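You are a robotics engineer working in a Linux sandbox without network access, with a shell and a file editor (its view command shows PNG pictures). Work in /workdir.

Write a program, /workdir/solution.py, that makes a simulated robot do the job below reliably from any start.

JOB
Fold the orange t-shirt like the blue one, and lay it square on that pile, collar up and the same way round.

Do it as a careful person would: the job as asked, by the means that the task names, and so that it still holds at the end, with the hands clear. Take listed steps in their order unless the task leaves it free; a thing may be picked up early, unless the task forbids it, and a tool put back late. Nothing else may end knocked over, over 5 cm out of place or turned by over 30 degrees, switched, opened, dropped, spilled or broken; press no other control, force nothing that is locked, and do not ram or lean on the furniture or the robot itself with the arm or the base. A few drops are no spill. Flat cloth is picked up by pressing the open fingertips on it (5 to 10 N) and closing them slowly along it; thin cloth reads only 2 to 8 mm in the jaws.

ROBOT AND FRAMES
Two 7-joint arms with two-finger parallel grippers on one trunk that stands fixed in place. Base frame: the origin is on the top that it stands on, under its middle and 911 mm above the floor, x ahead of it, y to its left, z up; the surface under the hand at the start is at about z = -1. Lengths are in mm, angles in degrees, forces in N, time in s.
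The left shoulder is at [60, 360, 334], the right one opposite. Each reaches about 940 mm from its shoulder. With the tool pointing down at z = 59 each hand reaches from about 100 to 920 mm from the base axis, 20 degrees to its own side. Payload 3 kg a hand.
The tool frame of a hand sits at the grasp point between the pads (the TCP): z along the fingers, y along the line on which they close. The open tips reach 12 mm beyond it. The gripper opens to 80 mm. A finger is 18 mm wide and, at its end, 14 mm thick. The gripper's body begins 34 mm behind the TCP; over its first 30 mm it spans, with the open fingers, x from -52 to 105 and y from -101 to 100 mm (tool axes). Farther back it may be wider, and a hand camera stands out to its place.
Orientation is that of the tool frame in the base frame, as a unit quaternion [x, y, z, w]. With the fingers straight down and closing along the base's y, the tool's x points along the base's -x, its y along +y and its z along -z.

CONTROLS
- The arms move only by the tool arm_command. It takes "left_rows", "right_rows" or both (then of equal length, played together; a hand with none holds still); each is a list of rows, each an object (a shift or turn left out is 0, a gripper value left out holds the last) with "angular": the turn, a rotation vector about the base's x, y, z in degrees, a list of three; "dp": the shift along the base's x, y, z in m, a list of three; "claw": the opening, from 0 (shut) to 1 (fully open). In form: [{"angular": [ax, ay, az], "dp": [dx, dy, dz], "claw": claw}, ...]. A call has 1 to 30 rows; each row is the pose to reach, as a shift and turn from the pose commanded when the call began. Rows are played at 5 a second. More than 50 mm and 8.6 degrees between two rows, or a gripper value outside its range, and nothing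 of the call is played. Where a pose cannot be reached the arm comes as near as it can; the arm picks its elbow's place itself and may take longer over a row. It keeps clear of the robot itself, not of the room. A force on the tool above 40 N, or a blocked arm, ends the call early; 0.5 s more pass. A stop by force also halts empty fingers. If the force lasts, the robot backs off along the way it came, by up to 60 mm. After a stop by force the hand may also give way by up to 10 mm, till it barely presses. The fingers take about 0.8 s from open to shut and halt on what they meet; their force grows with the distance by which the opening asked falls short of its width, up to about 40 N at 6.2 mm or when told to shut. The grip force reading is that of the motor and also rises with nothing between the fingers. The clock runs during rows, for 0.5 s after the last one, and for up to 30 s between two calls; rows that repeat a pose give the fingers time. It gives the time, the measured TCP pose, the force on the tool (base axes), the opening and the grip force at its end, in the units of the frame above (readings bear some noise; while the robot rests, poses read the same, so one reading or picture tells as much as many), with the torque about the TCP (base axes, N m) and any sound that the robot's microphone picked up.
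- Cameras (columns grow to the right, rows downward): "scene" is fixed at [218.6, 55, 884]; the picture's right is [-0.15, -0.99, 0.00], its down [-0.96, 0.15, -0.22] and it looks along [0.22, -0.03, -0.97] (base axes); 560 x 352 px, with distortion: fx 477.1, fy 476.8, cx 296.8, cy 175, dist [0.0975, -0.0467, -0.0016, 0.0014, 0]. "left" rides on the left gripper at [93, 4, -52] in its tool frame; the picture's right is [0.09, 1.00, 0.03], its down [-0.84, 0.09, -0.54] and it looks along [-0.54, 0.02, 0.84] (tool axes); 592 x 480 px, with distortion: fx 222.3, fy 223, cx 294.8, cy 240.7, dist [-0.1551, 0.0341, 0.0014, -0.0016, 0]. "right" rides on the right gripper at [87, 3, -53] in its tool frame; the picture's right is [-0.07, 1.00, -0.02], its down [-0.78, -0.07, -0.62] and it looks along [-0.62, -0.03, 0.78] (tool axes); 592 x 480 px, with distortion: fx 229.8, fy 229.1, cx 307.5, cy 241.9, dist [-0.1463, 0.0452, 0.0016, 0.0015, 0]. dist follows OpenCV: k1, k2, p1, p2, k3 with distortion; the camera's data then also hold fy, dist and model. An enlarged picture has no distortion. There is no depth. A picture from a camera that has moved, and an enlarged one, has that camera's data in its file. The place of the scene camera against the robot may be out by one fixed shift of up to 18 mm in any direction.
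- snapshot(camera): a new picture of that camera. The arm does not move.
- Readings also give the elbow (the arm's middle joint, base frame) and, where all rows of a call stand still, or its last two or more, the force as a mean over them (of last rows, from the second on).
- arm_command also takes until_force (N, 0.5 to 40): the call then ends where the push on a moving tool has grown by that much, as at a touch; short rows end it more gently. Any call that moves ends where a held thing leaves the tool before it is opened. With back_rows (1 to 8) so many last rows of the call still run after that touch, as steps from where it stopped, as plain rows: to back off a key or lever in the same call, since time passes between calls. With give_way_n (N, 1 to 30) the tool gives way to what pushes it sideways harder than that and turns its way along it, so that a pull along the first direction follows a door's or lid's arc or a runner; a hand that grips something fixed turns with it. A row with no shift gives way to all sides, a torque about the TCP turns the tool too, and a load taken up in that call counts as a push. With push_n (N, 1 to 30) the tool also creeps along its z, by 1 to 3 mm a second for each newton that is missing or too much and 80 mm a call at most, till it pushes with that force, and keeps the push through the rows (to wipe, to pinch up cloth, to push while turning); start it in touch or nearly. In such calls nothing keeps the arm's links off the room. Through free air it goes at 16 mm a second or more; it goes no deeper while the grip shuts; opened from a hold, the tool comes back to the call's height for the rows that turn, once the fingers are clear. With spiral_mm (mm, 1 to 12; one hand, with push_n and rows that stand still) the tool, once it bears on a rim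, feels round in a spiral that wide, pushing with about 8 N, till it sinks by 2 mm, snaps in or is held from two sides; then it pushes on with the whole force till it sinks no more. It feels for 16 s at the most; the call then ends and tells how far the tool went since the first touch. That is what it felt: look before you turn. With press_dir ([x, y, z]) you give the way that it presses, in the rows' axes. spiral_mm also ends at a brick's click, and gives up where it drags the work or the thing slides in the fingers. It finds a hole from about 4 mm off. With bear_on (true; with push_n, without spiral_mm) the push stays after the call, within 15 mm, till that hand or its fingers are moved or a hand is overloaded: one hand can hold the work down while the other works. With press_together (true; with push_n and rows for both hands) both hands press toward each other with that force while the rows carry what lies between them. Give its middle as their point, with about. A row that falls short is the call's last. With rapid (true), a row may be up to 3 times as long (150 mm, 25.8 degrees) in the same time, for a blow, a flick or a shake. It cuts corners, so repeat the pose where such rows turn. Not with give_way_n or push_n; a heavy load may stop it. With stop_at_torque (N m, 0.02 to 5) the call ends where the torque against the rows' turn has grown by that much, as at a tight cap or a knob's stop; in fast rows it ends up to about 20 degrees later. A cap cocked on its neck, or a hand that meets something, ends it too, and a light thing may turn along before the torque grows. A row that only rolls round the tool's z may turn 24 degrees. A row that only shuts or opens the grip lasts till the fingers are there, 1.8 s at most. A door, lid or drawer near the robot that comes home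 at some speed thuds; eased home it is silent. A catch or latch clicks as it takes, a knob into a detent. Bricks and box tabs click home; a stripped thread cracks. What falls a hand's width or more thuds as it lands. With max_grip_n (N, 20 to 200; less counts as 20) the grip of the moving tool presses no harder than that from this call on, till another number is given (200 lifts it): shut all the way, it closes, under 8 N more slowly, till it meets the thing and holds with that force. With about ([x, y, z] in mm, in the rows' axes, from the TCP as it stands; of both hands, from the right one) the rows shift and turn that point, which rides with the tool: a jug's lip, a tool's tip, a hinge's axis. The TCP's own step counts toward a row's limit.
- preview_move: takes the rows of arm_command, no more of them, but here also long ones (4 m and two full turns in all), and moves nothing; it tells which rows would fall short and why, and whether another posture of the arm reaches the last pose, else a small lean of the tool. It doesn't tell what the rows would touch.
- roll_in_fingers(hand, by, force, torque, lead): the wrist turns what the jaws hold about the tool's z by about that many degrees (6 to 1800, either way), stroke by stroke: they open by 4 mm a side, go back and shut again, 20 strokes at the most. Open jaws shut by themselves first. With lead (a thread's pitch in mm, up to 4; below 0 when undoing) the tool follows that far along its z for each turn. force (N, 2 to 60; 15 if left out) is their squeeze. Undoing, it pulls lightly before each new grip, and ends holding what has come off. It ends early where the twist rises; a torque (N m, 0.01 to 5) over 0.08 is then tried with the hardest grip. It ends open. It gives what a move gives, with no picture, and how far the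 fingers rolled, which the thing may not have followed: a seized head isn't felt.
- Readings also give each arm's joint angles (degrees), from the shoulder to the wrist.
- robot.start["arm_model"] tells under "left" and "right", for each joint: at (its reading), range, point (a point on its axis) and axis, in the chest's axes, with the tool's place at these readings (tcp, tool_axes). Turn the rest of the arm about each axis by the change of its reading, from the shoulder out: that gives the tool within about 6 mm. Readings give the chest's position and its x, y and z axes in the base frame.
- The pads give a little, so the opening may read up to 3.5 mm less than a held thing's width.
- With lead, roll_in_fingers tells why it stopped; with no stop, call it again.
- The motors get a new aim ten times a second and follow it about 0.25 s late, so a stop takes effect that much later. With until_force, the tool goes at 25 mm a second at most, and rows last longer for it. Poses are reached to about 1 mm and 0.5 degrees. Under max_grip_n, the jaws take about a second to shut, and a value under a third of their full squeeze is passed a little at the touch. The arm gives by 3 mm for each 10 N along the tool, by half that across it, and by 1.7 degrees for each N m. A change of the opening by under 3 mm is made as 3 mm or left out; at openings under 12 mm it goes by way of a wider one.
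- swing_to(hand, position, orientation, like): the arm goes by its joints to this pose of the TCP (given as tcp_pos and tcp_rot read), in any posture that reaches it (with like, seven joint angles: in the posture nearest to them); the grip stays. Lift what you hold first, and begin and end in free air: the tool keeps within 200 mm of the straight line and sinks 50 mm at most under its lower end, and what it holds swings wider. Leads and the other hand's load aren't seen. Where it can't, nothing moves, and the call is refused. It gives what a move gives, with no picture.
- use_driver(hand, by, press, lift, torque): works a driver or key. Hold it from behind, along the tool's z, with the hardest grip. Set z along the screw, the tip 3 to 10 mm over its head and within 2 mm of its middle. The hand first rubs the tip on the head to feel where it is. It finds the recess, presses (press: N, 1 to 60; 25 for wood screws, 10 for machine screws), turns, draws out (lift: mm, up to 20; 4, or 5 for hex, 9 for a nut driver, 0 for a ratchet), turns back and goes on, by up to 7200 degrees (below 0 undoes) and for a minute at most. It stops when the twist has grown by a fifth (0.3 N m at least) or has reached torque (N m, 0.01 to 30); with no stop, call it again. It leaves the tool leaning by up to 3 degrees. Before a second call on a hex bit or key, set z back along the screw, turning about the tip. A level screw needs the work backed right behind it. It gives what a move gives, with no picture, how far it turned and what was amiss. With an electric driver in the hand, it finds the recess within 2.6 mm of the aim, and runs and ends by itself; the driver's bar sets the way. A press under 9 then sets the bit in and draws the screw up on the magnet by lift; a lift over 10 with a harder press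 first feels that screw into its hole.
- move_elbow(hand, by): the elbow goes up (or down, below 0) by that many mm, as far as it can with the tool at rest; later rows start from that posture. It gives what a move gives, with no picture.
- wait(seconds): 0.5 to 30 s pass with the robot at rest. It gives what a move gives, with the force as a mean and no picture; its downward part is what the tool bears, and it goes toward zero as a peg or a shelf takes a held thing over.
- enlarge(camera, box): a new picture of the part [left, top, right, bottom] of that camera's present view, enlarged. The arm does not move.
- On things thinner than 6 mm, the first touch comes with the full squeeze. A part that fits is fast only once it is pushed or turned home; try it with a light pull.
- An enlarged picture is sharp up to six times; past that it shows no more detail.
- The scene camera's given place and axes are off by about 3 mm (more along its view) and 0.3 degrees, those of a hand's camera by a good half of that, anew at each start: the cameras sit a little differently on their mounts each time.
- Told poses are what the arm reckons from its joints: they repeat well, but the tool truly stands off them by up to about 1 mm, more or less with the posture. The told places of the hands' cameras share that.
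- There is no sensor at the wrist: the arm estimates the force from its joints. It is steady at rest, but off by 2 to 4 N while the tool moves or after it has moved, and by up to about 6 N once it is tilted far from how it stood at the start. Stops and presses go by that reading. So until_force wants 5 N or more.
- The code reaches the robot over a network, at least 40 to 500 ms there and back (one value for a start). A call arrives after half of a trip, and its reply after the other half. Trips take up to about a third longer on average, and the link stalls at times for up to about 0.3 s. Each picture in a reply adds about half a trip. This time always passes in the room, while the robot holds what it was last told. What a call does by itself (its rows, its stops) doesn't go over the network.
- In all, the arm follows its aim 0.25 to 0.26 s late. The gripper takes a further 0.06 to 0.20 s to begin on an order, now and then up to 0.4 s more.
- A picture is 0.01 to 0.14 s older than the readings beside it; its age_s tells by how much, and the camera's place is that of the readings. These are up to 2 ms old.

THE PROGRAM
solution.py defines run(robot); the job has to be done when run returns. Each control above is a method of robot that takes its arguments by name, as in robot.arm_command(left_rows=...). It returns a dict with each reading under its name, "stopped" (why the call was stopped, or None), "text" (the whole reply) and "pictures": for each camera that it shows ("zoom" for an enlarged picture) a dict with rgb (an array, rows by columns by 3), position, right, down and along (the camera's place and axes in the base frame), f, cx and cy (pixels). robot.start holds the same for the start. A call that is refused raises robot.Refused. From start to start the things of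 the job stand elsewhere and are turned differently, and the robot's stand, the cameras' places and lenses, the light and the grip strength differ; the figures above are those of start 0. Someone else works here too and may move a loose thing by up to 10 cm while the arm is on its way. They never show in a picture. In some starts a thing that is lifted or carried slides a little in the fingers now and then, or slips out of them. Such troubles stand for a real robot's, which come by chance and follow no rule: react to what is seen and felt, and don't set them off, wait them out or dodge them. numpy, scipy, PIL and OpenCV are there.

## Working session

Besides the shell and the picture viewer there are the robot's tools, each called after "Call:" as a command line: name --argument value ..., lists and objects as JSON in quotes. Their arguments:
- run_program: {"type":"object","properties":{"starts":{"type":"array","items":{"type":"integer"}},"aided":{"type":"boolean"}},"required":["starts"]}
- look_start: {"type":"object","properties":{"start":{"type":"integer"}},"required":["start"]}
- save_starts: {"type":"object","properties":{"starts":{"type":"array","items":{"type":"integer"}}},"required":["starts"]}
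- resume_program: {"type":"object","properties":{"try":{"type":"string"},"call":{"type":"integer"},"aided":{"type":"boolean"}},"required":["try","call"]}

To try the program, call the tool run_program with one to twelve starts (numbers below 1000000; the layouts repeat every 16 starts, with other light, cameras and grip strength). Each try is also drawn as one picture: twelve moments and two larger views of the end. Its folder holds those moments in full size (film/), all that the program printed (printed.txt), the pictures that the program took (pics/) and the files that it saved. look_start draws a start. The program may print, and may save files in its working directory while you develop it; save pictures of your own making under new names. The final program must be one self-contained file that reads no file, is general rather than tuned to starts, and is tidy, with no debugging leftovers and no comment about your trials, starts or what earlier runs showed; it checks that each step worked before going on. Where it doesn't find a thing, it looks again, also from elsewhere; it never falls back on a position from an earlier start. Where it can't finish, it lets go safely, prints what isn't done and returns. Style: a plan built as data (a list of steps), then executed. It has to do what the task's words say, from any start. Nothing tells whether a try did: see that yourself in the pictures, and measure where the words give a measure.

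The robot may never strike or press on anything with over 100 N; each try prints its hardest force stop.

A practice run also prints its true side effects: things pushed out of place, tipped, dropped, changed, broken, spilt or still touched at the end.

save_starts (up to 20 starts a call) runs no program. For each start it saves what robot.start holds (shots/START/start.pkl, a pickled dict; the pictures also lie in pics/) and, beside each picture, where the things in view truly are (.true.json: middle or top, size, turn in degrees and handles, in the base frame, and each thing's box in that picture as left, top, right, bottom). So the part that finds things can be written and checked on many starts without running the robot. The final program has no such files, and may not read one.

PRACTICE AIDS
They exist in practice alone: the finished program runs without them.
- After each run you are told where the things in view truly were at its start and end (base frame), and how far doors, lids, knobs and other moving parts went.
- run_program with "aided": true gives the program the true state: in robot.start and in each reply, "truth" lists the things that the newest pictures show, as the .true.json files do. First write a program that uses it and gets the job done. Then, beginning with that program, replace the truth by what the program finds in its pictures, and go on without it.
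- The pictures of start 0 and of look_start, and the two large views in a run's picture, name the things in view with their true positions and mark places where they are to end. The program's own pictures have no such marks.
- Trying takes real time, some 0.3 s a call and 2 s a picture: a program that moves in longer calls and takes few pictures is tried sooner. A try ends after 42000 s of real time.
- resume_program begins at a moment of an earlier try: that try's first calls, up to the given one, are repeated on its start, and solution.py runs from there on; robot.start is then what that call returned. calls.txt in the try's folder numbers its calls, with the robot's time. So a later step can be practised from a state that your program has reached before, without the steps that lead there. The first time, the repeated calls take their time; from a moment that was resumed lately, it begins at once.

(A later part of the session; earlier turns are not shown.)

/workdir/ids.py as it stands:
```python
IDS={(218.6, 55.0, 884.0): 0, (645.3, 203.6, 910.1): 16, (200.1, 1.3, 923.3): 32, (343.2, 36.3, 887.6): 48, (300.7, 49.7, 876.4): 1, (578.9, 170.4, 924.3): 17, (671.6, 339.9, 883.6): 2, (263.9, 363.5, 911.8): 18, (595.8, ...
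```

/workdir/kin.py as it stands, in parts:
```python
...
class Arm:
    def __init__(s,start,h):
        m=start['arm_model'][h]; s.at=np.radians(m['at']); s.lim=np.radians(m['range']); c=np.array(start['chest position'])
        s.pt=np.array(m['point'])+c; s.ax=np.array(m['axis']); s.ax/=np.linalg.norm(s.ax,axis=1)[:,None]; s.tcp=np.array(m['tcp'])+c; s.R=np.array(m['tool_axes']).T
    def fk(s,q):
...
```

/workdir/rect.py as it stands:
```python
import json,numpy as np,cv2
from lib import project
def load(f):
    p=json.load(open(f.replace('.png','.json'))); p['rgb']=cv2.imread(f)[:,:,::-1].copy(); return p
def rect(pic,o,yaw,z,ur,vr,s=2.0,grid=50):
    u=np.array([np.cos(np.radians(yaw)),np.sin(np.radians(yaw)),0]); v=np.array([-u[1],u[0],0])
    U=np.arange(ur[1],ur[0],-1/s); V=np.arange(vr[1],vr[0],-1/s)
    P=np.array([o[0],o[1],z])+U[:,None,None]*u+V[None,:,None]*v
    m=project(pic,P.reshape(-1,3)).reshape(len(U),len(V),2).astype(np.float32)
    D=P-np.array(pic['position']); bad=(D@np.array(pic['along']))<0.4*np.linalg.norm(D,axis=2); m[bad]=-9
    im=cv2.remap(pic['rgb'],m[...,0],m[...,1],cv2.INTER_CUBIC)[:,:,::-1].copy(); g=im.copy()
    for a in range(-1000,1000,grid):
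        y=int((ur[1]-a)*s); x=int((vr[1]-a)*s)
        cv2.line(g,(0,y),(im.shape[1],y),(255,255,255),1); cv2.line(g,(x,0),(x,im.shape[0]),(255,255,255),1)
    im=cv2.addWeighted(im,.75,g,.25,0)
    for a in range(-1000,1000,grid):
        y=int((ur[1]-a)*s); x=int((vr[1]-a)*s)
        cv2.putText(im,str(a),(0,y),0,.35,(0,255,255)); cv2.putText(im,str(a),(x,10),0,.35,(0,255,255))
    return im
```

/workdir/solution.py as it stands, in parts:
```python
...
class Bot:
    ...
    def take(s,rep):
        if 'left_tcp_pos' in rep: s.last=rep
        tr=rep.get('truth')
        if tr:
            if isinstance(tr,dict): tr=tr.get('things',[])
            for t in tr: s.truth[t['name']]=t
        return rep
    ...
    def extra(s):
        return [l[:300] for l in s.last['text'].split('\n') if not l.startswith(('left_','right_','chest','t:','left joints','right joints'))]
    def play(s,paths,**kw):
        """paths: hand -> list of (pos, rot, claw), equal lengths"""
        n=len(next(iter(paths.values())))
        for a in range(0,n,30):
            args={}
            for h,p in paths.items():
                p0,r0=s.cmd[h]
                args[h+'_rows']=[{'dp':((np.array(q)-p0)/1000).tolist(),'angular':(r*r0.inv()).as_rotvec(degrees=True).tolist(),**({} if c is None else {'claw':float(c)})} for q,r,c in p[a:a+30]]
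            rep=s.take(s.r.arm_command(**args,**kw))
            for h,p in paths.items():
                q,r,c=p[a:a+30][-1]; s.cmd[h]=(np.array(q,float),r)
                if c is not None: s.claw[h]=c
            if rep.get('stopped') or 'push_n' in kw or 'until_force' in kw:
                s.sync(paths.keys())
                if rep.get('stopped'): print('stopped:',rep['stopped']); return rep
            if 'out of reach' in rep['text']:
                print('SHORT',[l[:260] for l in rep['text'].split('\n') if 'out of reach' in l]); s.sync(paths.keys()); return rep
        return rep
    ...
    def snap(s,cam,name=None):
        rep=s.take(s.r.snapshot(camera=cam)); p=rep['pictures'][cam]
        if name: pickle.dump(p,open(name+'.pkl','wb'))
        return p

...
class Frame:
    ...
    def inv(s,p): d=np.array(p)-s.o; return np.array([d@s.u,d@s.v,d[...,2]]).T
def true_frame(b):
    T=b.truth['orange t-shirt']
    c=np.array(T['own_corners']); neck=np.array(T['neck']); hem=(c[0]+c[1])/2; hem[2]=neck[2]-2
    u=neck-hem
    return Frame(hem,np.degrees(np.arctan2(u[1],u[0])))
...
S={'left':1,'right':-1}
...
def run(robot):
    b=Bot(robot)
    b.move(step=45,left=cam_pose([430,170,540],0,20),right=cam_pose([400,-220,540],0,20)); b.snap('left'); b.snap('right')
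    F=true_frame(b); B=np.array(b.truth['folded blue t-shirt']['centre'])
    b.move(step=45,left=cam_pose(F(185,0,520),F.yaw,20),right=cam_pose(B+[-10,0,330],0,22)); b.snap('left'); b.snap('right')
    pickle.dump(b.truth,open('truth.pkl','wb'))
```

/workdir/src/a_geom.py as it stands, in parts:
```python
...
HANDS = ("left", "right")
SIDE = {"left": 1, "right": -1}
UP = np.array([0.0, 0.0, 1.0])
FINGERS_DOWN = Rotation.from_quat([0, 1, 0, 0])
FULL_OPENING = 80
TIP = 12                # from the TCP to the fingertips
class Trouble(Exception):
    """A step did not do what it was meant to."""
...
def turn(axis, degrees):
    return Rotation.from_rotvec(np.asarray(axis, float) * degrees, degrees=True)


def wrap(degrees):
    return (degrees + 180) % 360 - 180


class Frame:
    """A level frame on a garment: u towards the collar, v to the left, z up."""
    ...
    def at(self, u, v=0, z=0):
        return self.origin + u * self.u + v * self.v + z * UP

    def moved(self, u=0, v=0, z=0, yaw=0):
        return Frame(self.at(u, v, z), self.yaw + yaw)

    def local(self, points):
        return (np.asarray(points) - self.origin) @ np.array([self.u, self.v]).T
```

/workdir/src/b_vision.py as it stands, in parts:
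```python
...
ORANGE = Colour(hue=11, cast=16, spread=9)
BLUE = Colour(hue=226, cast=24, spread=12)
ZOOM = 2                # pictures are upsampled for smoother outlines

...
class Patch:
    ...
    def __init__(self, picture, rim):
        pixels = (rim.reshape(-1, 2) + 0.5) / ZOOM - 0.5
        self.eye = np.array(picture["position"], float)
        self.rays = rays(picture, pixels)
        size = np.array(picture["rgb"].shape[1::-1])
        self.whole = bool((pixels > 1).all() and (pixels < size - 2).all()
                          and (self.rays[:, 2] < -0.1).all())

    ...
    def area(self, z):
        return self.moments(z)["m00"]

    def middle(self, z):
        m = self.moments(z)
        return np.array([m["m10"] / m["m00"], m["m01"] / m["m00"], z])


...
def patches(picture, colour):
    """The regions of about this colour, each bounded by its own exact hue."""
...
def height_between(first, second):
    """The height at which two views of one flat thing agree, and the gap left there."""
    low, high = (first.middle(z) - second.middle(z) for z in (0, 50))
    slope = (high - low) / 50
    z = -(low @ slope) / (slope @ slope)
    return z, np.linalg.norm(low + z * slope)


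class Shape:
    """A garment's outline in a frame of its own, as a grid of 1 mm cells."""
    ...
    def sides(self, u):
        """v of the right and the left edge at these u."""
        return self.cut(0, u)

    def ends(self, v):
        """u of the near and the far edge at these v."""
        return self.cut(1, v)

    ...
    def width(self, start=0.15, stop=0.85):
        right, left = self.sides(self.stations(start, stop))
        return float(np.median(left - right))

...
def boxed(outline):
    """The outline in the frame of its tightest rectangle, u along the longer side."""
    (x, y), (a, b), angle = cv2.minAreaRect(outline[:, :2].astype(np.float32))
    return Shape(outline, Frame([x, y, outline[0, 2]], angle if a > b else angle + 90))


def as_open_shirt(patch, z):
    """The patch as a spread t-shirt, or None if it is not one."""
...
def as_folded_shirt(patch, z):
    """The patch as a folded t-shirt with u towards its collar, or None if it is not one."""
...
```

```bash
cd /workdir; cat >> src/b_vision.py <<'E'

def relocated(shape, pictures, colour):
    """The same shape where it lies now, going by whatever parts of its rim show."""
    cell, search = 2, 130
    frame = shape.frame.moved(u=shape.length / 2)
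    model = frame.local(shape.outline)
    inner = int(np.linalg.norm(model, axis=1).max() / cell) + 6
    outer = inner + search // cell

    def drawn(outlines, half):
        rim, body = np.zeros((2, 2 * half + 1, 2 * half + 1), np.float32)
        for points in outlines:
            cells = [np.round(points / cell + half).astype(np.int32)]
            cv2.polylines(rim, cells, True, 1)
            cv2.fillPoly(body, cells, 1)
        return cv2.GaussianBlur(rim, (0, 0), 1.5), body

    z = frame.origin[2]
    seen = [frame.local(patch.outline(z)) for picture in pictures
            for patch in patches(picture, colour)
            if 0.15 < patch.area(z) / shape.area < 1.5
            and np.linalg.norm(frame.local(patch.middle(z))) < outer * cell]
    rim, body = drawn(seen, outer)
    best = (0, None)
    for yaw in range(-30, 31):
        model_rim, model_body = drawn([Frame([0, 0, 0], -yaw).local(np.c_[model, 0 * model[:, 0]])], inner)
        on_rim = cv2.matchTemplate(rim, model_rim, cv2.TM_CCORR) / (model_rim ** 2).sum()
        inside = cv2.matchTemplate(body, model_body, cv2.TM_CCORR) / model_body.sum()
        _, score, _, place = cv2.minMaxLoc(on_rim + inside)
        if score > best[0]:
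            best = (score, frame.moved(*(np.array(place) * cell - search), yaw=yaw))
    score, found = best
    if score < 0.5:
        return None
    outline = found.origin + model @ np.array([found.u, found.v])
    return Shape(outline, found.moved(u=-shape.length / 2))


def displacement(before, after):
    return float(np.linalg.norm(before.outline - after.outline, axis=1).max())

E
cat > src/c_arms.py <<'E'

# ---------------------------------------------------------------------- arms

@dataclass(frozen=True)
class Pose:
    position: np.ndarray
    rotation: Rotation

    def towards(self, other, share):
        swing = (other.rotation * self.rotation.inv()).as_rotvec()
        return Pose(self.position + share * (other.position - self.position),
                    Rotation.from_rotvec(share * swing) * self.rotation)

    def shifted(self, shift):
        return Pose(self.position + shift, self.rotation)


class Arms:
    """Both arms, moved along paths of poses in the base frame."""

    ROWS_PER_SECOND = 5
    ROWS_PER_CALL = 30
    TURN_SPEED = 40
    WRIST_RANGE = (250, 700)    # from the shoulder, with the elbow clear of its stops
    VIEW_TILT = 15              # a camera looks this far ahead, to see past its fingers

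    def __init__(self, robot):
        self.robot = robot
        self.state = robot.start
        self.aim = {hand: self.pose(hand) for hand in HANDS}
        self.mount = {hand: self.camera_mount(hand) for hand in HANDS}

    def pose(self, hand):
        return Pose(np.array(self.state[f"{hand}_tcp_pos"], float),
                    Rotation.from_quat(self.state[f"{hand}_tcp_rot"]))

    def opening(self, hand):
        return self.state[f"{hand}_grip_width"]

    def picture(self, camera):
        return self.robot.snapshot(camera=camera)["pictures"][camera]

    def camera_mount(self, hand):
        """Where the hand's camera sits on the tool, and its tilt against the fingers."""
        picture = self.robot.start["pictures"].get(hand) or self.picture(hand)
        tool = self.pose(hand)
        along = tool.rotation.inv().apply(picture["along"])
        return (tool.rotation.inv().apply(picture["position"] - tool.position),
                np.degrees(np.arctan2(-along[0], along[2])))

    def viewing(self, hand, eye, yaw=0):
        """The pose in which the hand's camera looks down from this point."""
        offset, tilt = self.mount[hand]
        rotation = turn(UP, yaw) * turn([0, 1, 0], tilt - self.VIEW_TILT) * FINGERS_DOWN
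        return Pose(np.asarray(eye, float) - rotation.apply(offset), rotation)

    def strain(self, hand, pose):
        """How far this pose would put the wrist outside its easy range."""
        model = self.robot.start["arm_model"][hand]
        shoulder = np.add(self.state["chest position"], model["point"][0])
        wrist = np.array(model["tool_axes"]) @ np.subtract(model["point"][4], model["tcp"])
        way = pose.rotation.inv().apply(shoulder - pose.position)
        distance = np.hypot(np.hypot(*way[:2]) - np.hypot(*wrist[:2]), way[2] - wrist[2])
        return max(self.WRIST_RANGE[0] - distance, distance - self.WRIST_RANGE[1], 0)

    def eased(self, hand, pose, axis, most=35):
        """The pose, leaned about the axis by no more than the arm needs to reach it."""
        leans = sorted(range(-most, most + 1), key=abs)
        return min((Pose(pose.position, turn(axis, lean) * pose.rotation) for lean in leans),
                   key=lambda leaned: self.strain(hand, leaned))

    def rows(self, paths, openings=None):
        rows = {}
        for hand, path in paths.items():
            start = self.aim[hand]
            rows[f"{hand}_rows"] = [
                {"dp": ((pose.position - start.position) / 1000).tolist(),
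                 "angular": (pose.rotation * start.rotation.inv()).as_rotvec(degrees=True).tolist(),
                 **({} if openings is None else {"claw": float(openings[i]) / FULL_OPENING})}
                for i, pose in enumerate(path)]
        return rows

    def command(self, paths, openings=None, **options):
        """Play one call.  Tells whether the touch that was asked for ended it."""
        self.state = self.robot.arm_command(**self.rows(paths, openings), **options)
        stopped = self.state["stopped"]
        short = "out of reach" in self.state["text"]
        for hand, path in paths.items():
            self.aim[hand] = self.pose(hand) if stopped or short or "push_n" in options else path[-1]
        if short:
            raise Trouble("a hand could not reach its place")
        if stopped and "until_force" not in options:
            raise Trouble(stopped)
        return bool(stopped)

    def sampled(self, ways, speed):
        """Rows through the hands' waypoints, in step, with a gentle start and end."""
        ways = {hand: [self.aim[hand], *way] for hand, way in ways.items()}
        legs = np.max([[max(np.linalg.norm(b.position - a.position) / speed,
                            np.degrees((b.rotation * a.rotation.inv()).magnitude()) / self.TURN_SPEED,
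                            1e-6) for a, b in zip(way, way[1:])] for way in ways.values()], axis=0)
        count = int(np.ceil(legs.sum() * self.ROWS_PER_SECOND)) + 2
        pace = np.minimum(np.arange(1, count + 1), np.arange(count, 0, -1)).clip(max=3)
        places = np.interp(pace.cumsum() / pace.sum() * legs.sum(),
                           np.r_[0, legs.cumsum()], np.arange(len(legs) + 1))
        index = np.minimum(places.astype(int), len(legs) - 1)
        return {hand: [way[i].towards(way[i + 1], place - i) for i, place in zip(index, places)]
                for hand, way in ways.items()}

    def glide(self, ways, speed=230, opening=None, **options):
        paths = self.sampled(ways, speed)
        count = len(next(iter(paths.values())))
        for first in range(0, count, self.ROWS_PER_CALL):
            part = {hand: path[first:first + self.ROWS_PER_CALL] for hand, path in paths.items()}
            if self.command(part, None if opening is None else [opening] * count, **options):
                return True
        return False

    def shift(self, by, speed=120, hands=HANDS, **options):
        return self.glide({hand: [self.aim[hand].shifted(by)] for hand in hands}, speed, **options)

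    def work_fingers(self, openings, hands=HANDS, **options):
        self.command({hand: [self.aim[hand]] * len(openings) for hand in hands}, openings, **options)

    def pinch(self, drop, press=8):
        """Lower both hands onto the cloth, and close the fingers while they press on it."""
        opening = min(self.opening("left"), FULL_OPENING)
        self.shift(-drop * UP, speed=25, until_force=6)
        self.work_fingers([opening] * 5 + list(np.linspace(opening, 0, 6)), push_n=press)

E
cat > src/d_job.py <<'E'

# ----------------------------------------------------------------------- job

V = dict(half=55, side=18, rz=35, ru=36, lean=0, pat=0, fold=0.485, w=-2)


def first_found(pictures, colour, recognise, z):
    for picture in pictures:
        for patch in patches(picture, colour):
            shape = recognise(patch, z)
            if shape:
                return patch, shape
    return None, None


class Job:
    def __init__(self, robot):
        self.arms = Arms(robot)
        self.table = 0.0
        self.shirt = self.pile = self.strip = None

    def survey(self):
        arms = self.arms
        arms.glide({"left": [arms.viewing("left", [440, 170, 540])],
                    "right": [arms.viewing("right", [400, -220, 540])]}, opening=FULL_OPENING)
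        left, right = (arms.picture(hand) for hand in HANDS)
        _, shirt = first_found([left, right], ORANGE, as_open_shirt, self.table)
        _, pile = first_found([right, left], BLUE, as_folded_shirt, self.table + 35)
        views = []
        for side in (1, -1):
            arms.glide({"left": [arms.viewing("left", shirt.frame.at(190, 90 * side + 40, 520), shirt.frame.yaw)],
                        "right": [arms.viewing("right", pile.frame.at(110, 85 * side, 360), pile.frame.yaw)]})
            views.append((first_found([arms.picture("left")], ORANGE, as_open_shirt, self.table)[0],
                          first_found([arms.picture("right")], BLUE, as_folded_shirt, self.table + 35)[0]))
        z, gap = height_between(views[0][0], views[1][0])
        self.table = z - 2
        self.shirt = as_open_shirt(views[1][0], z)
        z, gap = height_between(views[0][1], views[1][1])
        self.pile = as_folded_shirt(views[1][1], z)

    def lengthwise(self, points):
        frame = Frame([*self.shirt.frame.origin[:2], self.table], self.shirt.frame.yaw)
        along = {"left": float(self.shirt.ends(-self.half)[1]) - 18, "right": 15}
        return {hand: [self.arms.eased(hand, Pose(frame.at(along[hand] + SIDE[hand] * pull, v, z),
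                            turn(frame.u, lean) * turn(UP, frame.yaw) * FINGERS_DOWN), frame.u)
                       for v, z, lean, pull in points] for hand in HANDS}

    def pinch_side(self):
        self.half = half = self.pile.width() / 2 + V['w']
        self.arms.glide(self.lengthwise([(-half, 170, 0, 0)]), opening=40)
        now = relocated(self.shirt, [self.arms.picture(hand) for hand in HANDS], ORANGE)
        self.moved = now and displacement(self.shirt, now)
        self.arms.glide(self.lengthwise([(-half, 32, 0, 0)]))
        self.arms.pinch(35)
        self.seen_table = self.table
        self.table = np.mean([self.arms.pose(hand).position[2] for hand in HANDS]) - TIP - 3

    def fold_sides(self):
        half = self.half
        body = self.shirt.width(0.05, 0.5) / 2 + half - 6
        sleeve = self.shirt.span / 2 + half - 6
        centre = 20
        fold = centre + half
        self.arms.glide(self.lengthwise([(-half, 40, 0, 2), (-half, 200, 0, 4), (fold - 280, sleeve + 30, 0, 4)]), 170)
        self.arms.glide(self.lengthwise([(fold - 250, sleeve, 0, 4), (fold - 110, body + 10, 0, 4),
                                         (fold + 5, body - 40, 0, 4), (fold - 5, 2 * half + 5, 0, 4)]), 110)
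        self.arms.glide(self.lengthwise([(fold - 40, 2 * half - 12, 0, 4), (centre - half + 90, 95, -6, 4),
                                         (centre - half + 17, 28, -12, 4)]), 90)
        self.arms.work_fingers([30])
        self.arms.shift(100 * UP)

    def measure_strip(self):
        arms, frame = self.arms, self.shirt.frame
        arms.glide({"left": [arms.aim["left"].shifted(120 * frame.v + 150 * UP),
                             arms.viewing("left", frame.at(200, 20, 440), frame.yaw)],
                    "right": [arms.aim["right"].shifted(-80 * frame.v + 50 * frame.u + 150 * UP),
                              arms.viewing("right", self.pile.frame.at(110, -30, 360), self.pile.frame.yaw)]},
                   opening=FULL_OPENING)
        _, self.strip = first_found([arms.picture("left")], ORANGE, as_folded_shirt, self.table + 8)
        _, self.pile = first_found([arms.picture("right")], BLUE, as_folded_shirt, self.pile.frame.origin[2])

    def crosswise(self, frame, points):
        return {hand: [self.arms.eased(hand, Pose(
            frame.at(u, SIDE[hand] * (V['half'] + pull), z),
            turn(frame.v, lean) * turn(frame.u, -SIDE[hand] * V['side'])
            * turn(UP, frame.yaw - 90 * SIDE[hand]) * FINGERS_DOWN), frame.v)
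            for u, z, lean, pull in points] for hand in HANDS}

    def pinch_middle(self):
        frame = Frame([*self.strip.frame.origin[:2], self.table], self.strip.frame.yaw)
        self.crease = V['fold'] * self.strip.length
        self.mid = frame = frame.moved(u=self.crease)
        self.arms.glide(self.crosswise(frame, [(0, 220, 0, 60)]))
        now = relocated(self.strip, [self.arms.picture(hand) for hand in HANDS], ORANGE)
        self.moved = now and displacement(self.strip, now)
        self.arms.glide(self.crosswise(frame, [(0, 70, 0, 0), (0, 30, 0, 0)]))
        self.arms.pinch(20)

    def carry(self):
        self.hang = self.strip.length - self.crease - 22
        self.arms.glide(self.crosswise(self.mid, [(0, 60, 0, 1), (0, self.hang + 90, 0, 2)]), 125)
        self.arms.glide(self.crosswise(self.pile.frame.moved(z=5), [(self.pile.length + 45, self.hang + 50, 0, 2)]), 150)
        now = relocated(self.pile, [self.arms.picture(hand) for hand in HANDS], BLUE)
        self.moved = now and displacement(self.pile, now)

    def lay(self):
        top, length = self.pile.frame.moved(z=5), self.pile.length
        self.arms.glide(self.crosswise(top, [(length + 45, self.hang - 18, 0, 2), (length - 10, self.hang - 33, 0, 2),
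                                             (V['ru'] + 90, V['rz'] + 70, V['lean'], 2), (V['ru'] + 45, V['rz'] + 32, V['lean'], 2),
                                             (V['ru'], V['rz'], V['lean'], 2)]), 75)

    def let_go(self):
        self.arms.work_fingers([28])
        self.arms.shift(60 * UP + 10 * self.pile.frame.u)

    def pat(self):
        top = self.pile.frame.moved(z=5)
        self.arms.glide(self.crosswise(top, [(25, 60, 0, 0)]), opening=0)
        self.arms.glide(self.crosswise(top, [(25, 15, 0, 0)]), 25, until_force=6)
        self.arms.glide(self.crosswise(top, [(35, 95, 0, 0)]), 100)

    def inspect(self):
        arms, frame = self.arms, self.pile.frame
        arms.glide({"left": [arms.aim["left"].shifted(150 * frame.v + 80 * frame.u + 100 * UP),
                             Pose(frame.at(150, 350, 250), arms.aim["left"].rotation)],
                    "right": [arms.aim["right"].shifted(80 * frame.u + 100 * UP),
                              arms.viewing("right", frame.at(110, 0, 380), frame.yaw)]}, opening=FULL_OPENING)
        _, self.packet = first_found([arms.picture("right")], ORANGE, as_folded_shirt, frame.origin[2] + 18)


PLAN = [Job.survey, Job.pinch_side, Job.fold_sides, Job.measure_strip, Job.pinch_middle, Job.carry, Job.lay, Job.let_go, Job.pat, Job.inspect]


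def run(robot):
    job = Job(robot)
    for step in PLAN:
        step(job)
E
cat > src/dev.py <<'E'

# ---- development wrapper
import pickle, time, traceback
class Spy:
    def __init__(s,r): s.r=r; s.start=r.start; s.Refused=r.Refused; s.truth={}; s.f=open('log.txt','w'); s.n=0; s.take(r.start)
    def take(s,rep):
        for t in rep.get('truth') or []: s.truth[t['name']]=t
    def log(s,*a): print(*a,file=s.f,flush=True)
    def __getattr__(s,name):
        def call(**kw):
            rep=getattr(s.r,name)(**kw); s.take(rep); s.n+=1
            if 'left_tcp_pos' in rep and name not in('snapshot','enlarge'):
                ex=[l[:200] for l in rep['text'].split('\n') if not l.startswith(('left_','right_','chest','t:','left joints','right joints'))]
                s.log(f" #{s.n} t={rep['t']}",*[f"{h[0].upper()} {np.round(rep[h+'_tcp_pos']).astype(int)} fz={rep[h+'_contact_force'][2]} w={rep[h+'_grip_width']} g={rep[h+'_finger_force']} q={np.round(rep[h+'_joint angles']).astype(int).tolist()}" for h in HANDS],*ex)
            return rep
        return call
def project(pic,P):
    P=np.atleast_2d(np.array(P,float))-np.array(pic['position'])
    z=P@np.array(pic['along']); x=P@np.array(pic['right'])/z; y=P@np.array(pic['down'])/z
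    k1,k2,p1,p2,k3=pic.get('dist',[0]*5); r2=x*x+y*y; g=1+k1*r2+k2*r2**2
    return np.stack([pic['f']*x*g+pic['cx'],pic['f']*y*g+pic['cy']],-1)
def ri(x): return np.round(x).astype(int).tolist()
def report(spy,job,name):
    T=spy.truth.get('orange t-shirt'); B=spy.truth.get('folded blue t-shirt'); L=lambda *a: spy.log('@'+name,*a)
    if name=='survey': L('table',round(job.table,1),'pile z',job.pile.frame.origin.round(1),'true top',B and B['top_z'],'W',job.pile.width(),'L',round(job.pile.length))
    if name=='pinch_side': L('moved',job.moved,'table err',round(job.seen_table-job.table,1),'w',[job.arms.opening(h) for h in HANDS])
    if name in('pinch_middle','carry'): L('moved',job.moved,'w',[job.arms.opening(h) for h in HANDS])
    if name=='measure_strip' and job.strip:
        s=job.strip; r,l=s.sides(s.length*np.array([.04,.25,.5,.75,.88])); L('r',ri(r),'l',ri(l),'L',round(s.length),'at',ri(job.shirt.frame.local(s.frame.origin)),*(['own',ri(s.frame.local(T['own_corners'])),'neck',ri(s.frame.local(T['neck'])),'h',round(T['top_z']-job.table)] if T else []))
    if name in('let_go','inspect'):
        if name=='let_go': spy.snapshot(camera='left')
        T=spy.truth.get('orange t-shirt'); f=job.pile.frame
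        if T: L('corn',ri(f.local(T['corners'])),'own',ri(f.local(T['own_corners'])),'neck',ri(f.local(T['neck'])),'h',round(T['top_z']-job.table-48))
    if name=='inspect':
        f=job.pile.frame; a=job.arms
        if job.packet:
            p=f.local(job.packet.outline); q=f.local(job.pile.outline); L('edges',ri(p.min(0)-q.min(0)),ri(p.max(0)-q.max(0)),'yaw',round(wrap(job.packet.frame.yaw-f.yaw),1),'fill',round(boxed(job.packet.outline).grid.mean(),2))
        pickle.dump(dict(o=f.origin,yaw=f.yaw,so=job.strip.frame.origin,syaw=job.strip.frame.yaw),open('pile.pkl','wb'))
        r=turn(UP,f.yaw-90)*turn([0,1,0],-20)*FINGERS_DOWN
        a.glide({'left':[Pose(f.at(110,290,85)-r.apply(a.mount['left'][0]),r)]})
        box=[f.at(u,v,z) for u in (-25,240) for v in (-115,115) for z in (-25,45)]
        for h in HANDS:
            q=project(a.picture(h),box); lo=np.maximum(q.min(0),0); hi=np.minimum(q.max(0),[591,479])
            spy.enlarge(camera=h,box=[int(lo[0]),int(lo[1]),int(hi[0]),int(hi[1])])
def run(robot):
    spy=Spy(robot); t0=time.time()
    sid=IDS.get(tuple(map(float,robot.start['pictures']['scene']['position'])))
    var=VARS.get(sid) if isinstance(VARS,dict) else VARS[int(robot.start['left_tcp_pos'][0]*10)%len(VARS)]
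    V.update(var or {}); spy.log('@variant',var)
    job=Job(spy)
    try:
        for step in PLAN:
            step(job); report(spy,job,step.__name__)
    except Exception as e:
        spy.log('@FAIL',step.__name__,repr(e)); spy.log(traceback.format_exc()); print('FAIL',step.__name__,repr(e))
        for c in ('left','right','scene'): spy.snapshot(camera=c)
    spy.log('@real',round(time.time()-t0))
E
cat > vars.py <<'E'
VARS={0:{},15:{},12:dict(rz=50,ru=48),3:dict(lean=-20,rz=30,ru=25),8:{},13:dict(rz=50,ru=48),14:{},2:dict(rz=28,ru=28)}
E
cat > mk.sh <<'E'
cat src/a_geom.py src/b_vision.py src/c_arms.py src/d_job.py ids.py vars.py src/dev.py > solution.py; python3 -c "import solution"
E
cat > fake.py <<'E'
# kinematic stand-in: replays survey pictures by re-projection, to catch coding errors
import pickle,glob,numpy as np,sys
from rect import load
from scipy.spatial.transform import Rotation as R
import solution as S
class Fake:
    class Refused(Exception): pass
    def __init__(s,n):
        s.start=pickle.load(open(f'shots/{n}/start.pkl','rb')); s.st=dict(s.start); s.k=0
        P=[load(f) for f in sorted(glob.glob(f'runs/008_start{n}/pics/*.png'))]
        s.q=[P[i] for i in (3,4,3,4,4,6,3,4,5,6,5,6,4,4,13,13,13,13,13)]
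    def snapshot(s,camera): return {'pictures':{camera:s.q.pop(0)}}
    def enlarge(s,**k): return {}
    def preview_move(s,**k): return {'text':'ok'}
    def arm_command(s,**kw):
        for h in S.HANDS:
            rows=kw.get(h+'_rows')
            if not rows: continue
            assert len(rows)<=30
            d=np.array([[0,0,0]]+[r['dp'] for r in rows])*1000; a=R.from_rotvec([[0,0,0]]+[r['angular'] for r in rows],degrees=True)
            assert np.linalg.norm(np.diff(d,axis=0),axis=1).max()<=50 and np.degrees((a[1:]*a[:-1].inv()).magnitude()).max()<=8.6
            s.st[h+'_tcp_pos']=np.array(s.st[h+'_tcp_pos'])+d[-1]; s.st[h+'_tcp_pos'][2]=max(s.st[h+'_tcp_pos'][2],5); s.st[h+'_tcp_rot']=(a[-1]*R.from_quat(s.st[h+'_tcp_rot'])).as_quat()
            if 'claw' in rows[-1]: assert 0<=rows[-1]['claw']<=1; s.st[h+'_grip_width']=max(rows[-1]['claw']*80,3.3 if len(s.q)>9 else 8)
        return dict(s.st)
S.run(Fake(36)); print(*[l for l in open('log.txt') if not l.startswith(' #')])
E
sh mk.sh; time python3 fake.py
```

```text
@variant None
 @survey table -16.2 pile z [ 248.6 -294.8   35.5] true top None W 176.0 L 213
 @pinch_side moved 2.0000000000000724 table err -6.2 w [3.3, 3.3]
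 @measure_strip r [-88, -90, -89, -88, -85] l [87, 88, 92, 86, 84] L 443 at [1, 17]
 @pinch_middle moved 2.0000000000000635 w [8, 8]
 @carry moved 2.000000000000062 w [8, 8]
 @inspect edges [-5, -24] [15, 12] yaw -4.0 fill 0.84
 @real 3

real	0m3.226s
user	0m3.271s
sys	0m0.266s
```

```bash
cd /workdir && ls && cat src/a_geom.py src/b_vision.py
```

```text
e1.py
e2.py
e3.py
e4.py
e5.py
e6.py
e7.py
fake.py
ids.py
kin.py
lib.py
log.txt
m1.png
m2.png
mk.sh
mont.py
pics
pile.pkl
rect.py
runs
shots
solution.py
src
start0
tv.py
vars.py
"""Fold a t-shirt that lies face up and lay it on the pile of folded ones.

The shirt stays face up, so every fold goes underneath it.  The hands pinch it
on a fold line, lift that line and trail the cloth back down: first along its
length for the sides, then across its middle, and that last time onto the pile.
Lengths are in mm, angles in degrees, forces in N.
"""
from dataclasses import dataclass, replace

import cv2
import numpy as np
from scipy.spatial.transform import Rotation

HANDS = ("left", "right")
SIDE = {"left": 1, "right": -1}
UP = np.array([0.0, 0.0, 1.0])
FINGERS_DOWN = Rotation.from_quat([0, 1, 0, 0])
FULL_OPENING = 80
TIP = 12                # from the TCP to the fingertips


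class Trouble(Exception):
    """A step did not do what it was meant to."""


# ------------------------------------------------------------------ geometry

def turn(axis, degrees):
    return Rotation.from_rotvec(np.asarray(axis, float) * degrees, degrees=True)


def wrap(degrees):
    return (degrees + 180) % 360 - 180


class Frame:
    """A level frame on a garment: u towards the collar, v to the left, z up."""

    def __init__(self, origin, yaw):
        self.origin = np.array(origin, float)
        self.yaw = float(wrap(yaw))
        self.u = turn(UP, yaw).apply([1, 0, 0])
        self.v = np.cross(UP, self.u)

    def at(self, u, v=0, z=0):
        return self.origin + u * self.u + v * self.v + z * UP

    def moved(self, u=0, v=0, z=0, yaw=0):
        return Frame(self.at(u, v, z), self.yaw + yaw)

    def local(self, points):
        return (np.asarray(points) - self.origin) @ np.array([self.u, self.v]).T


# -------------------------------------------------------------------- vision

@dataclass(frozen=True)
class Colour:
    hue: float          # the middle of the hues that it may show
    cast: float         # how far light and camera may shift that hue
    spread: float       # how far the hue varies on one garment


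ORANGE = Colour(hue=11, cast=16, spread=9)
BLUE = Colour(hue=226, cast=24, spread=12)
ZOOM = 2                # pictures are upsampled for smoother outlines


def rays(picture, pixels):
    """Directions, in the base frame, in which these pixels look."""
    lens = np.array([[picture["f"], 0, picture["cx"]],
                     [0, picture.get("fy", picture["f"]), picture["cy"]],
                     [0, 0, 1]], float)
    flat = cv2.undistortPointsIter(
        np.asarray(pixels, float).reshape(-1, 1, 2), lens,
        np.array(picture.get("dist", [0] * 5), float), None, None,
        (cv2.TERM_CRITERIA_COUNT, 30, 0))[:, 0]
    axes = np.array([picture["right"], picture["down"], picture["along"]], float)
    return np.c_[flat, np.ones(len(flat))] @ axes


class Patch:
    """A region of one colour in a picture, kept as the rays along its rim."""

    def __init__(self, picture, rim):
        pixels = (rim.reshape(-1, 2) + 0.5) / ZOOM - 0.5
        self.eye = np.array(picture["position"], float)
        self.rays = rays(picture, pixels)
        size = np.array(picture["rgb"].shape[1::-1])
        self.whole = bool((pixels > 1).all() and (pixels < size - 2).all()
                          and (self.rays[:, 2] < -0.1).all())

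    def outline(self, z):
        """The rim, supposing that it lies at this height."""
        return self.eye + self.rays * (z - self.eye[2]) / np.minimum(self.rays[:, 2:], -0.05)

    def moments(self, z):
        return cv2.moments(self.outline(z)[:, :2].astype(np.float32).reshape(-1, 1, 2))

    def area(self, z):
        return self.moments(z)["m00"]

    def middle(self, z):
        m = self.moments(z)
        return np.array([m["m10"] / m["m00"], m["m01"] / m["m00"], z])


def disc(radius):
    return cv2.getStructuringElement(cv2.MORPH_ELLIPSE, (2 * radius + 1,) * 2)


def patches(picture, colour):
    """The regions of about this colour, each bounded by its own exact hue."""
    rgb = cv2.GaussianBlur(np.asarray(picture["rgb"], np.float32) / 255, (0, 0), 0.7)
    rgb = cv2.resize(rgb, None, fx=ZOOM, fy=ZOOM, interpolation=cv2.INTER_LINEAR)
    hue, saturation, value = cv2.split(cv2.cvtColor(rgb, cv2.COLOR_RGB2HSV))
    hue = wrap(hue - colour.hue)
    seeds = ((abs(hue) < colour.cast) & (saturation > 0.2) & (value > 0.1)).astype(np.uint8)
    found = []
    for _ in range(8):
        depth = cv2.distanceTransform(np.pad(seeds, 1), cv2.DIST_L2, 3)[1:-1, 1:-1]
        _, radius, _, centre = cv2.minMaxLoc(depth)
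        if radius < 5 * ZOOM:
            break
        core = cv2.circle(np.zeros_like(seeds), centre, int(radius), 1, -1) > 0
        alike = ((abs(hue - np.median(hue[core])) < colour.spread)
                 & (saturation > 0.5 * np.median(saturation[core]))
                 & (value > 0.4 * np.median(value[core]))).astype(np.uint8)
        _, labels = cv2.connectedComponents(cv2.morphologyEx(alike, cv2.MORPH_OPEN, disc(3)))
        label = np.bincount(labels[core]).argmax()
        seeds[core] = 0
        if label:
            region = cv2.dilate((labels == label).astype(np.uint8), disc(3)) & alike
            region = cv2.dilate(region, disc(1))
            rims, _ = cv2.findContours(region, cv2.RETR_EXTERNAL, cv2.CHAIN_APPROX_NONE)
            rim = max(rims, key=cv2.contourArea)
            cv2.drawContours(seeds, [rim], -1, 0, -1)
            found.append(Patch(picture, rim))
    return found


def height_between(first, second):
    """The height at which two views of one flat thing agree, and the gap left there."""
    low, high = (first.middle(z) - second.middle(z) for z in (0, 50))
    slope = (high - low) / 50
    z = -(low @ slope) / (slope @ slope)
    return z, np.linalg.norm(low + z * slope)


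class Shape:
    """A garment's outline in a frame of its own, as a grid of 1 mm cells."""

    def __init__(self, outline, frame):
        self.outline, self.frame = outline, frame
        points = frame.local(outline)
        self.low = np.floor(points.min(0))
        cells = np.round(points - self.low).astype(np.int32)
        grid = np.zeros(cells.max(0) + 1, np.uint8)
        self.grid = cv2.fillPoly(grid, [np.ascontiguousarray(cells[:, ::-1])], 1) > 0
        self.length = points[:, 0].max()
        self.span = np.ptp(points[:, 1])
        self.area = int(self.grid.sum())

    def cut(self, axis, places):
        index = np.round(np.asarray(places) - self.low[axis]).astype(int)
        lines = (self.grid.T if axis else self.grid).take(index, axis=0, mode="clip")
        first, last = lines.argmax(-1), lines.shape[-1] - 1 - lines[..., ::-1].argmax(-1)
        return first + self.low[1 - axis], last + self.low[1 - axis]

    def sides(self, u):
        """v of the right and the left edge at these u."""
        return self.cut(0, u)

    def ends(self, v):
        """u of the near and the far edge at these v."""
        return self.cut(1, v)

    def stations(self, start, stop):
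        """Evenly spaced u between two shares of the length."""
        return self.low[0] + np.linspace(start, stop, 25) * len(self.grid)

    def width(self, start=0.15, stop=0.85):
        right, left = self.sides(self.stations(start, stop))
        return float(np.median(left - right))

    def squared(self, start, stop):
        """With u along the side edges of that stretch, from the middle of the near edge."""
        shape = self
        for _ in range(2):
            u = shape.stations(start, stop)
            middle = np.mean(shape.sides(u), axis=0)
            slope = np.median((middle[12:] - middle[:13]) / (u[12:] - u[:13]))
            shape = Shape(shape.outline, shape.frame.moved(
                v=np.median(middle - slope * u), yaw=np.degrees(np.arctan(slope))))
        near = np.median(shape.ends(np.linspace(-0.35, 0.35, 25) * shape.width(start, stop))[0])
        return Shape(shape.outline, shape.frame.moved(u=near))

    def reversed(self):
        return Shape(self.outline, self.frame.moved(yaw=180))

    def notch(self):
        """How deep the far edge dips in its middle, as a neck does."""
        far = self.ends(np.linspace(-0.42, 0.42, 45) * self.width())[1]
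        return (far[:15].max() + far[30:].max()) / 2 - np.median(far[19:26])

    def symmetry(self):
        """The share of the outline's area that its mirror image covers."""
        right, left = self.sides(self.stations(0.02, 0.98))
        return 2 * np.minimum(-right, left).clip(0).sum() / (left - right).sum()


def boxed(outline):
    """The outline in the frame of its tightest rectangle, u along the longer side."""
    (x, y), (a, b), angle = cv2.minAreaRect(outline[:, :2].astype(np.float32))
    return Shape(outline, Frame([x, y, outline[0, 2]], angle if a > b else angle + 90))


def as_open_shirt(patch, z):
    """The patch as a spread t-shirt, or None if it is not one."""
    if not patch.whole or not 6e4 < patch.area(z) < 3.5e5:
        return None
    outline, middle = patch.outline(z), patch.middle(z)
    trials = [Shape(outline[::3], Frame(middle, yaw)) for yaw in range(0, 360, 3)]
    sleeved = [s for s in trials if s.width(0.65, 0.85) > 1.15 * s.width(0.05, 0.5)
               and s.width(0.03, 0.1) > 0.85 * s.width(0.05, 0.5)]
    if not sleeved:
        return None
    shirt = Shape(outline, max(sleeved, key=Shape.symmetry).frame).squared(0.05, 0.5)
    return shirt if shirt.symmetry() > 0.94 and shirt.notch() > 4 else None


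def as_folded_shirt(patch, z):
    """The patch as a folded t-shirt with u towards its collar, or None if it is not one."""
    if not patch.whole or not 1.5e4 < patch.area(z) < 9e4:
        return None
    box = boxed(patch.outline(z))
    if box.grid.mean() < 0.8:
        return None
    return max(box, box.reversed(), key=Shape.notch).squared(0.15, 0.8)


def relocated(shape, pictures, colour):
    """The same shape where it lies now, going by whatever parts of its rim show."""
    cell, search = 2, 130
    frame = shape.frame.moved(u=shape.length / 2)
    model = frame.local(shape.outline)
    inner = int(np.linalg.norm(model, axis=1).max() / cell) + 6
    outer = inner + search // cell

    def drawn(outlines, half):
        rim, body = np.zeros((2, 2 * half + 1, 2 * half + 1), np.float32)
        for points in outlines:
            cells = [np.round(points / cell + half).astype(np.int32)]
            cv2.polylines(rim, cells, True, 1)
            cv2.fillPoly(body, cells, 1)
        return cv2.GaussianBlur(rim, (0, 0), 1.5), body

    z = frame.origin[2]
    seen = [frame.local(patch.outline(z)) for picture in pictures
            for patch in patches(picture, colour)
            if 0.15 < patch.area(z) / shape.area < 1.5
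            and np.linalg.norm(frame.local(patch.middle(z))) < outer * cell]
    rim, body = drawn(seen, outer)
    best = (0, None)
    for yaw in range(-30, 31):
        model_rim, model_body = drawn([Frame([0, 0, 0], -yaw).local(np.c_[model, 0 * model[:, 0]])], inner)
        on_rim = cv2.matchTemplate(rim, model_rim, cv2.TM_CCORR) / (model_rim ** 2).sum()
        inside = cv2.matchTemplate(body, model_body, cv2.TM_CCORR) / model_body.sum()
        _, score, _, place = cv2.minMaxLoc(on_rim + inside)
        if score > best[0]:
            best = (score, frame.moved(*(np.array(place) * cell - search), yaw=yaw))
    score, found = best
    if score < 0.5:
        return None
    outline = found.origin + model @ np.array([found.u, found.v])
    return Shape(outline, found.moved(u=-shape.length / 2))


def displacement(before, after):
    return float(np.linalg.norm(before.outline - after.outline, axis=1).max())
```

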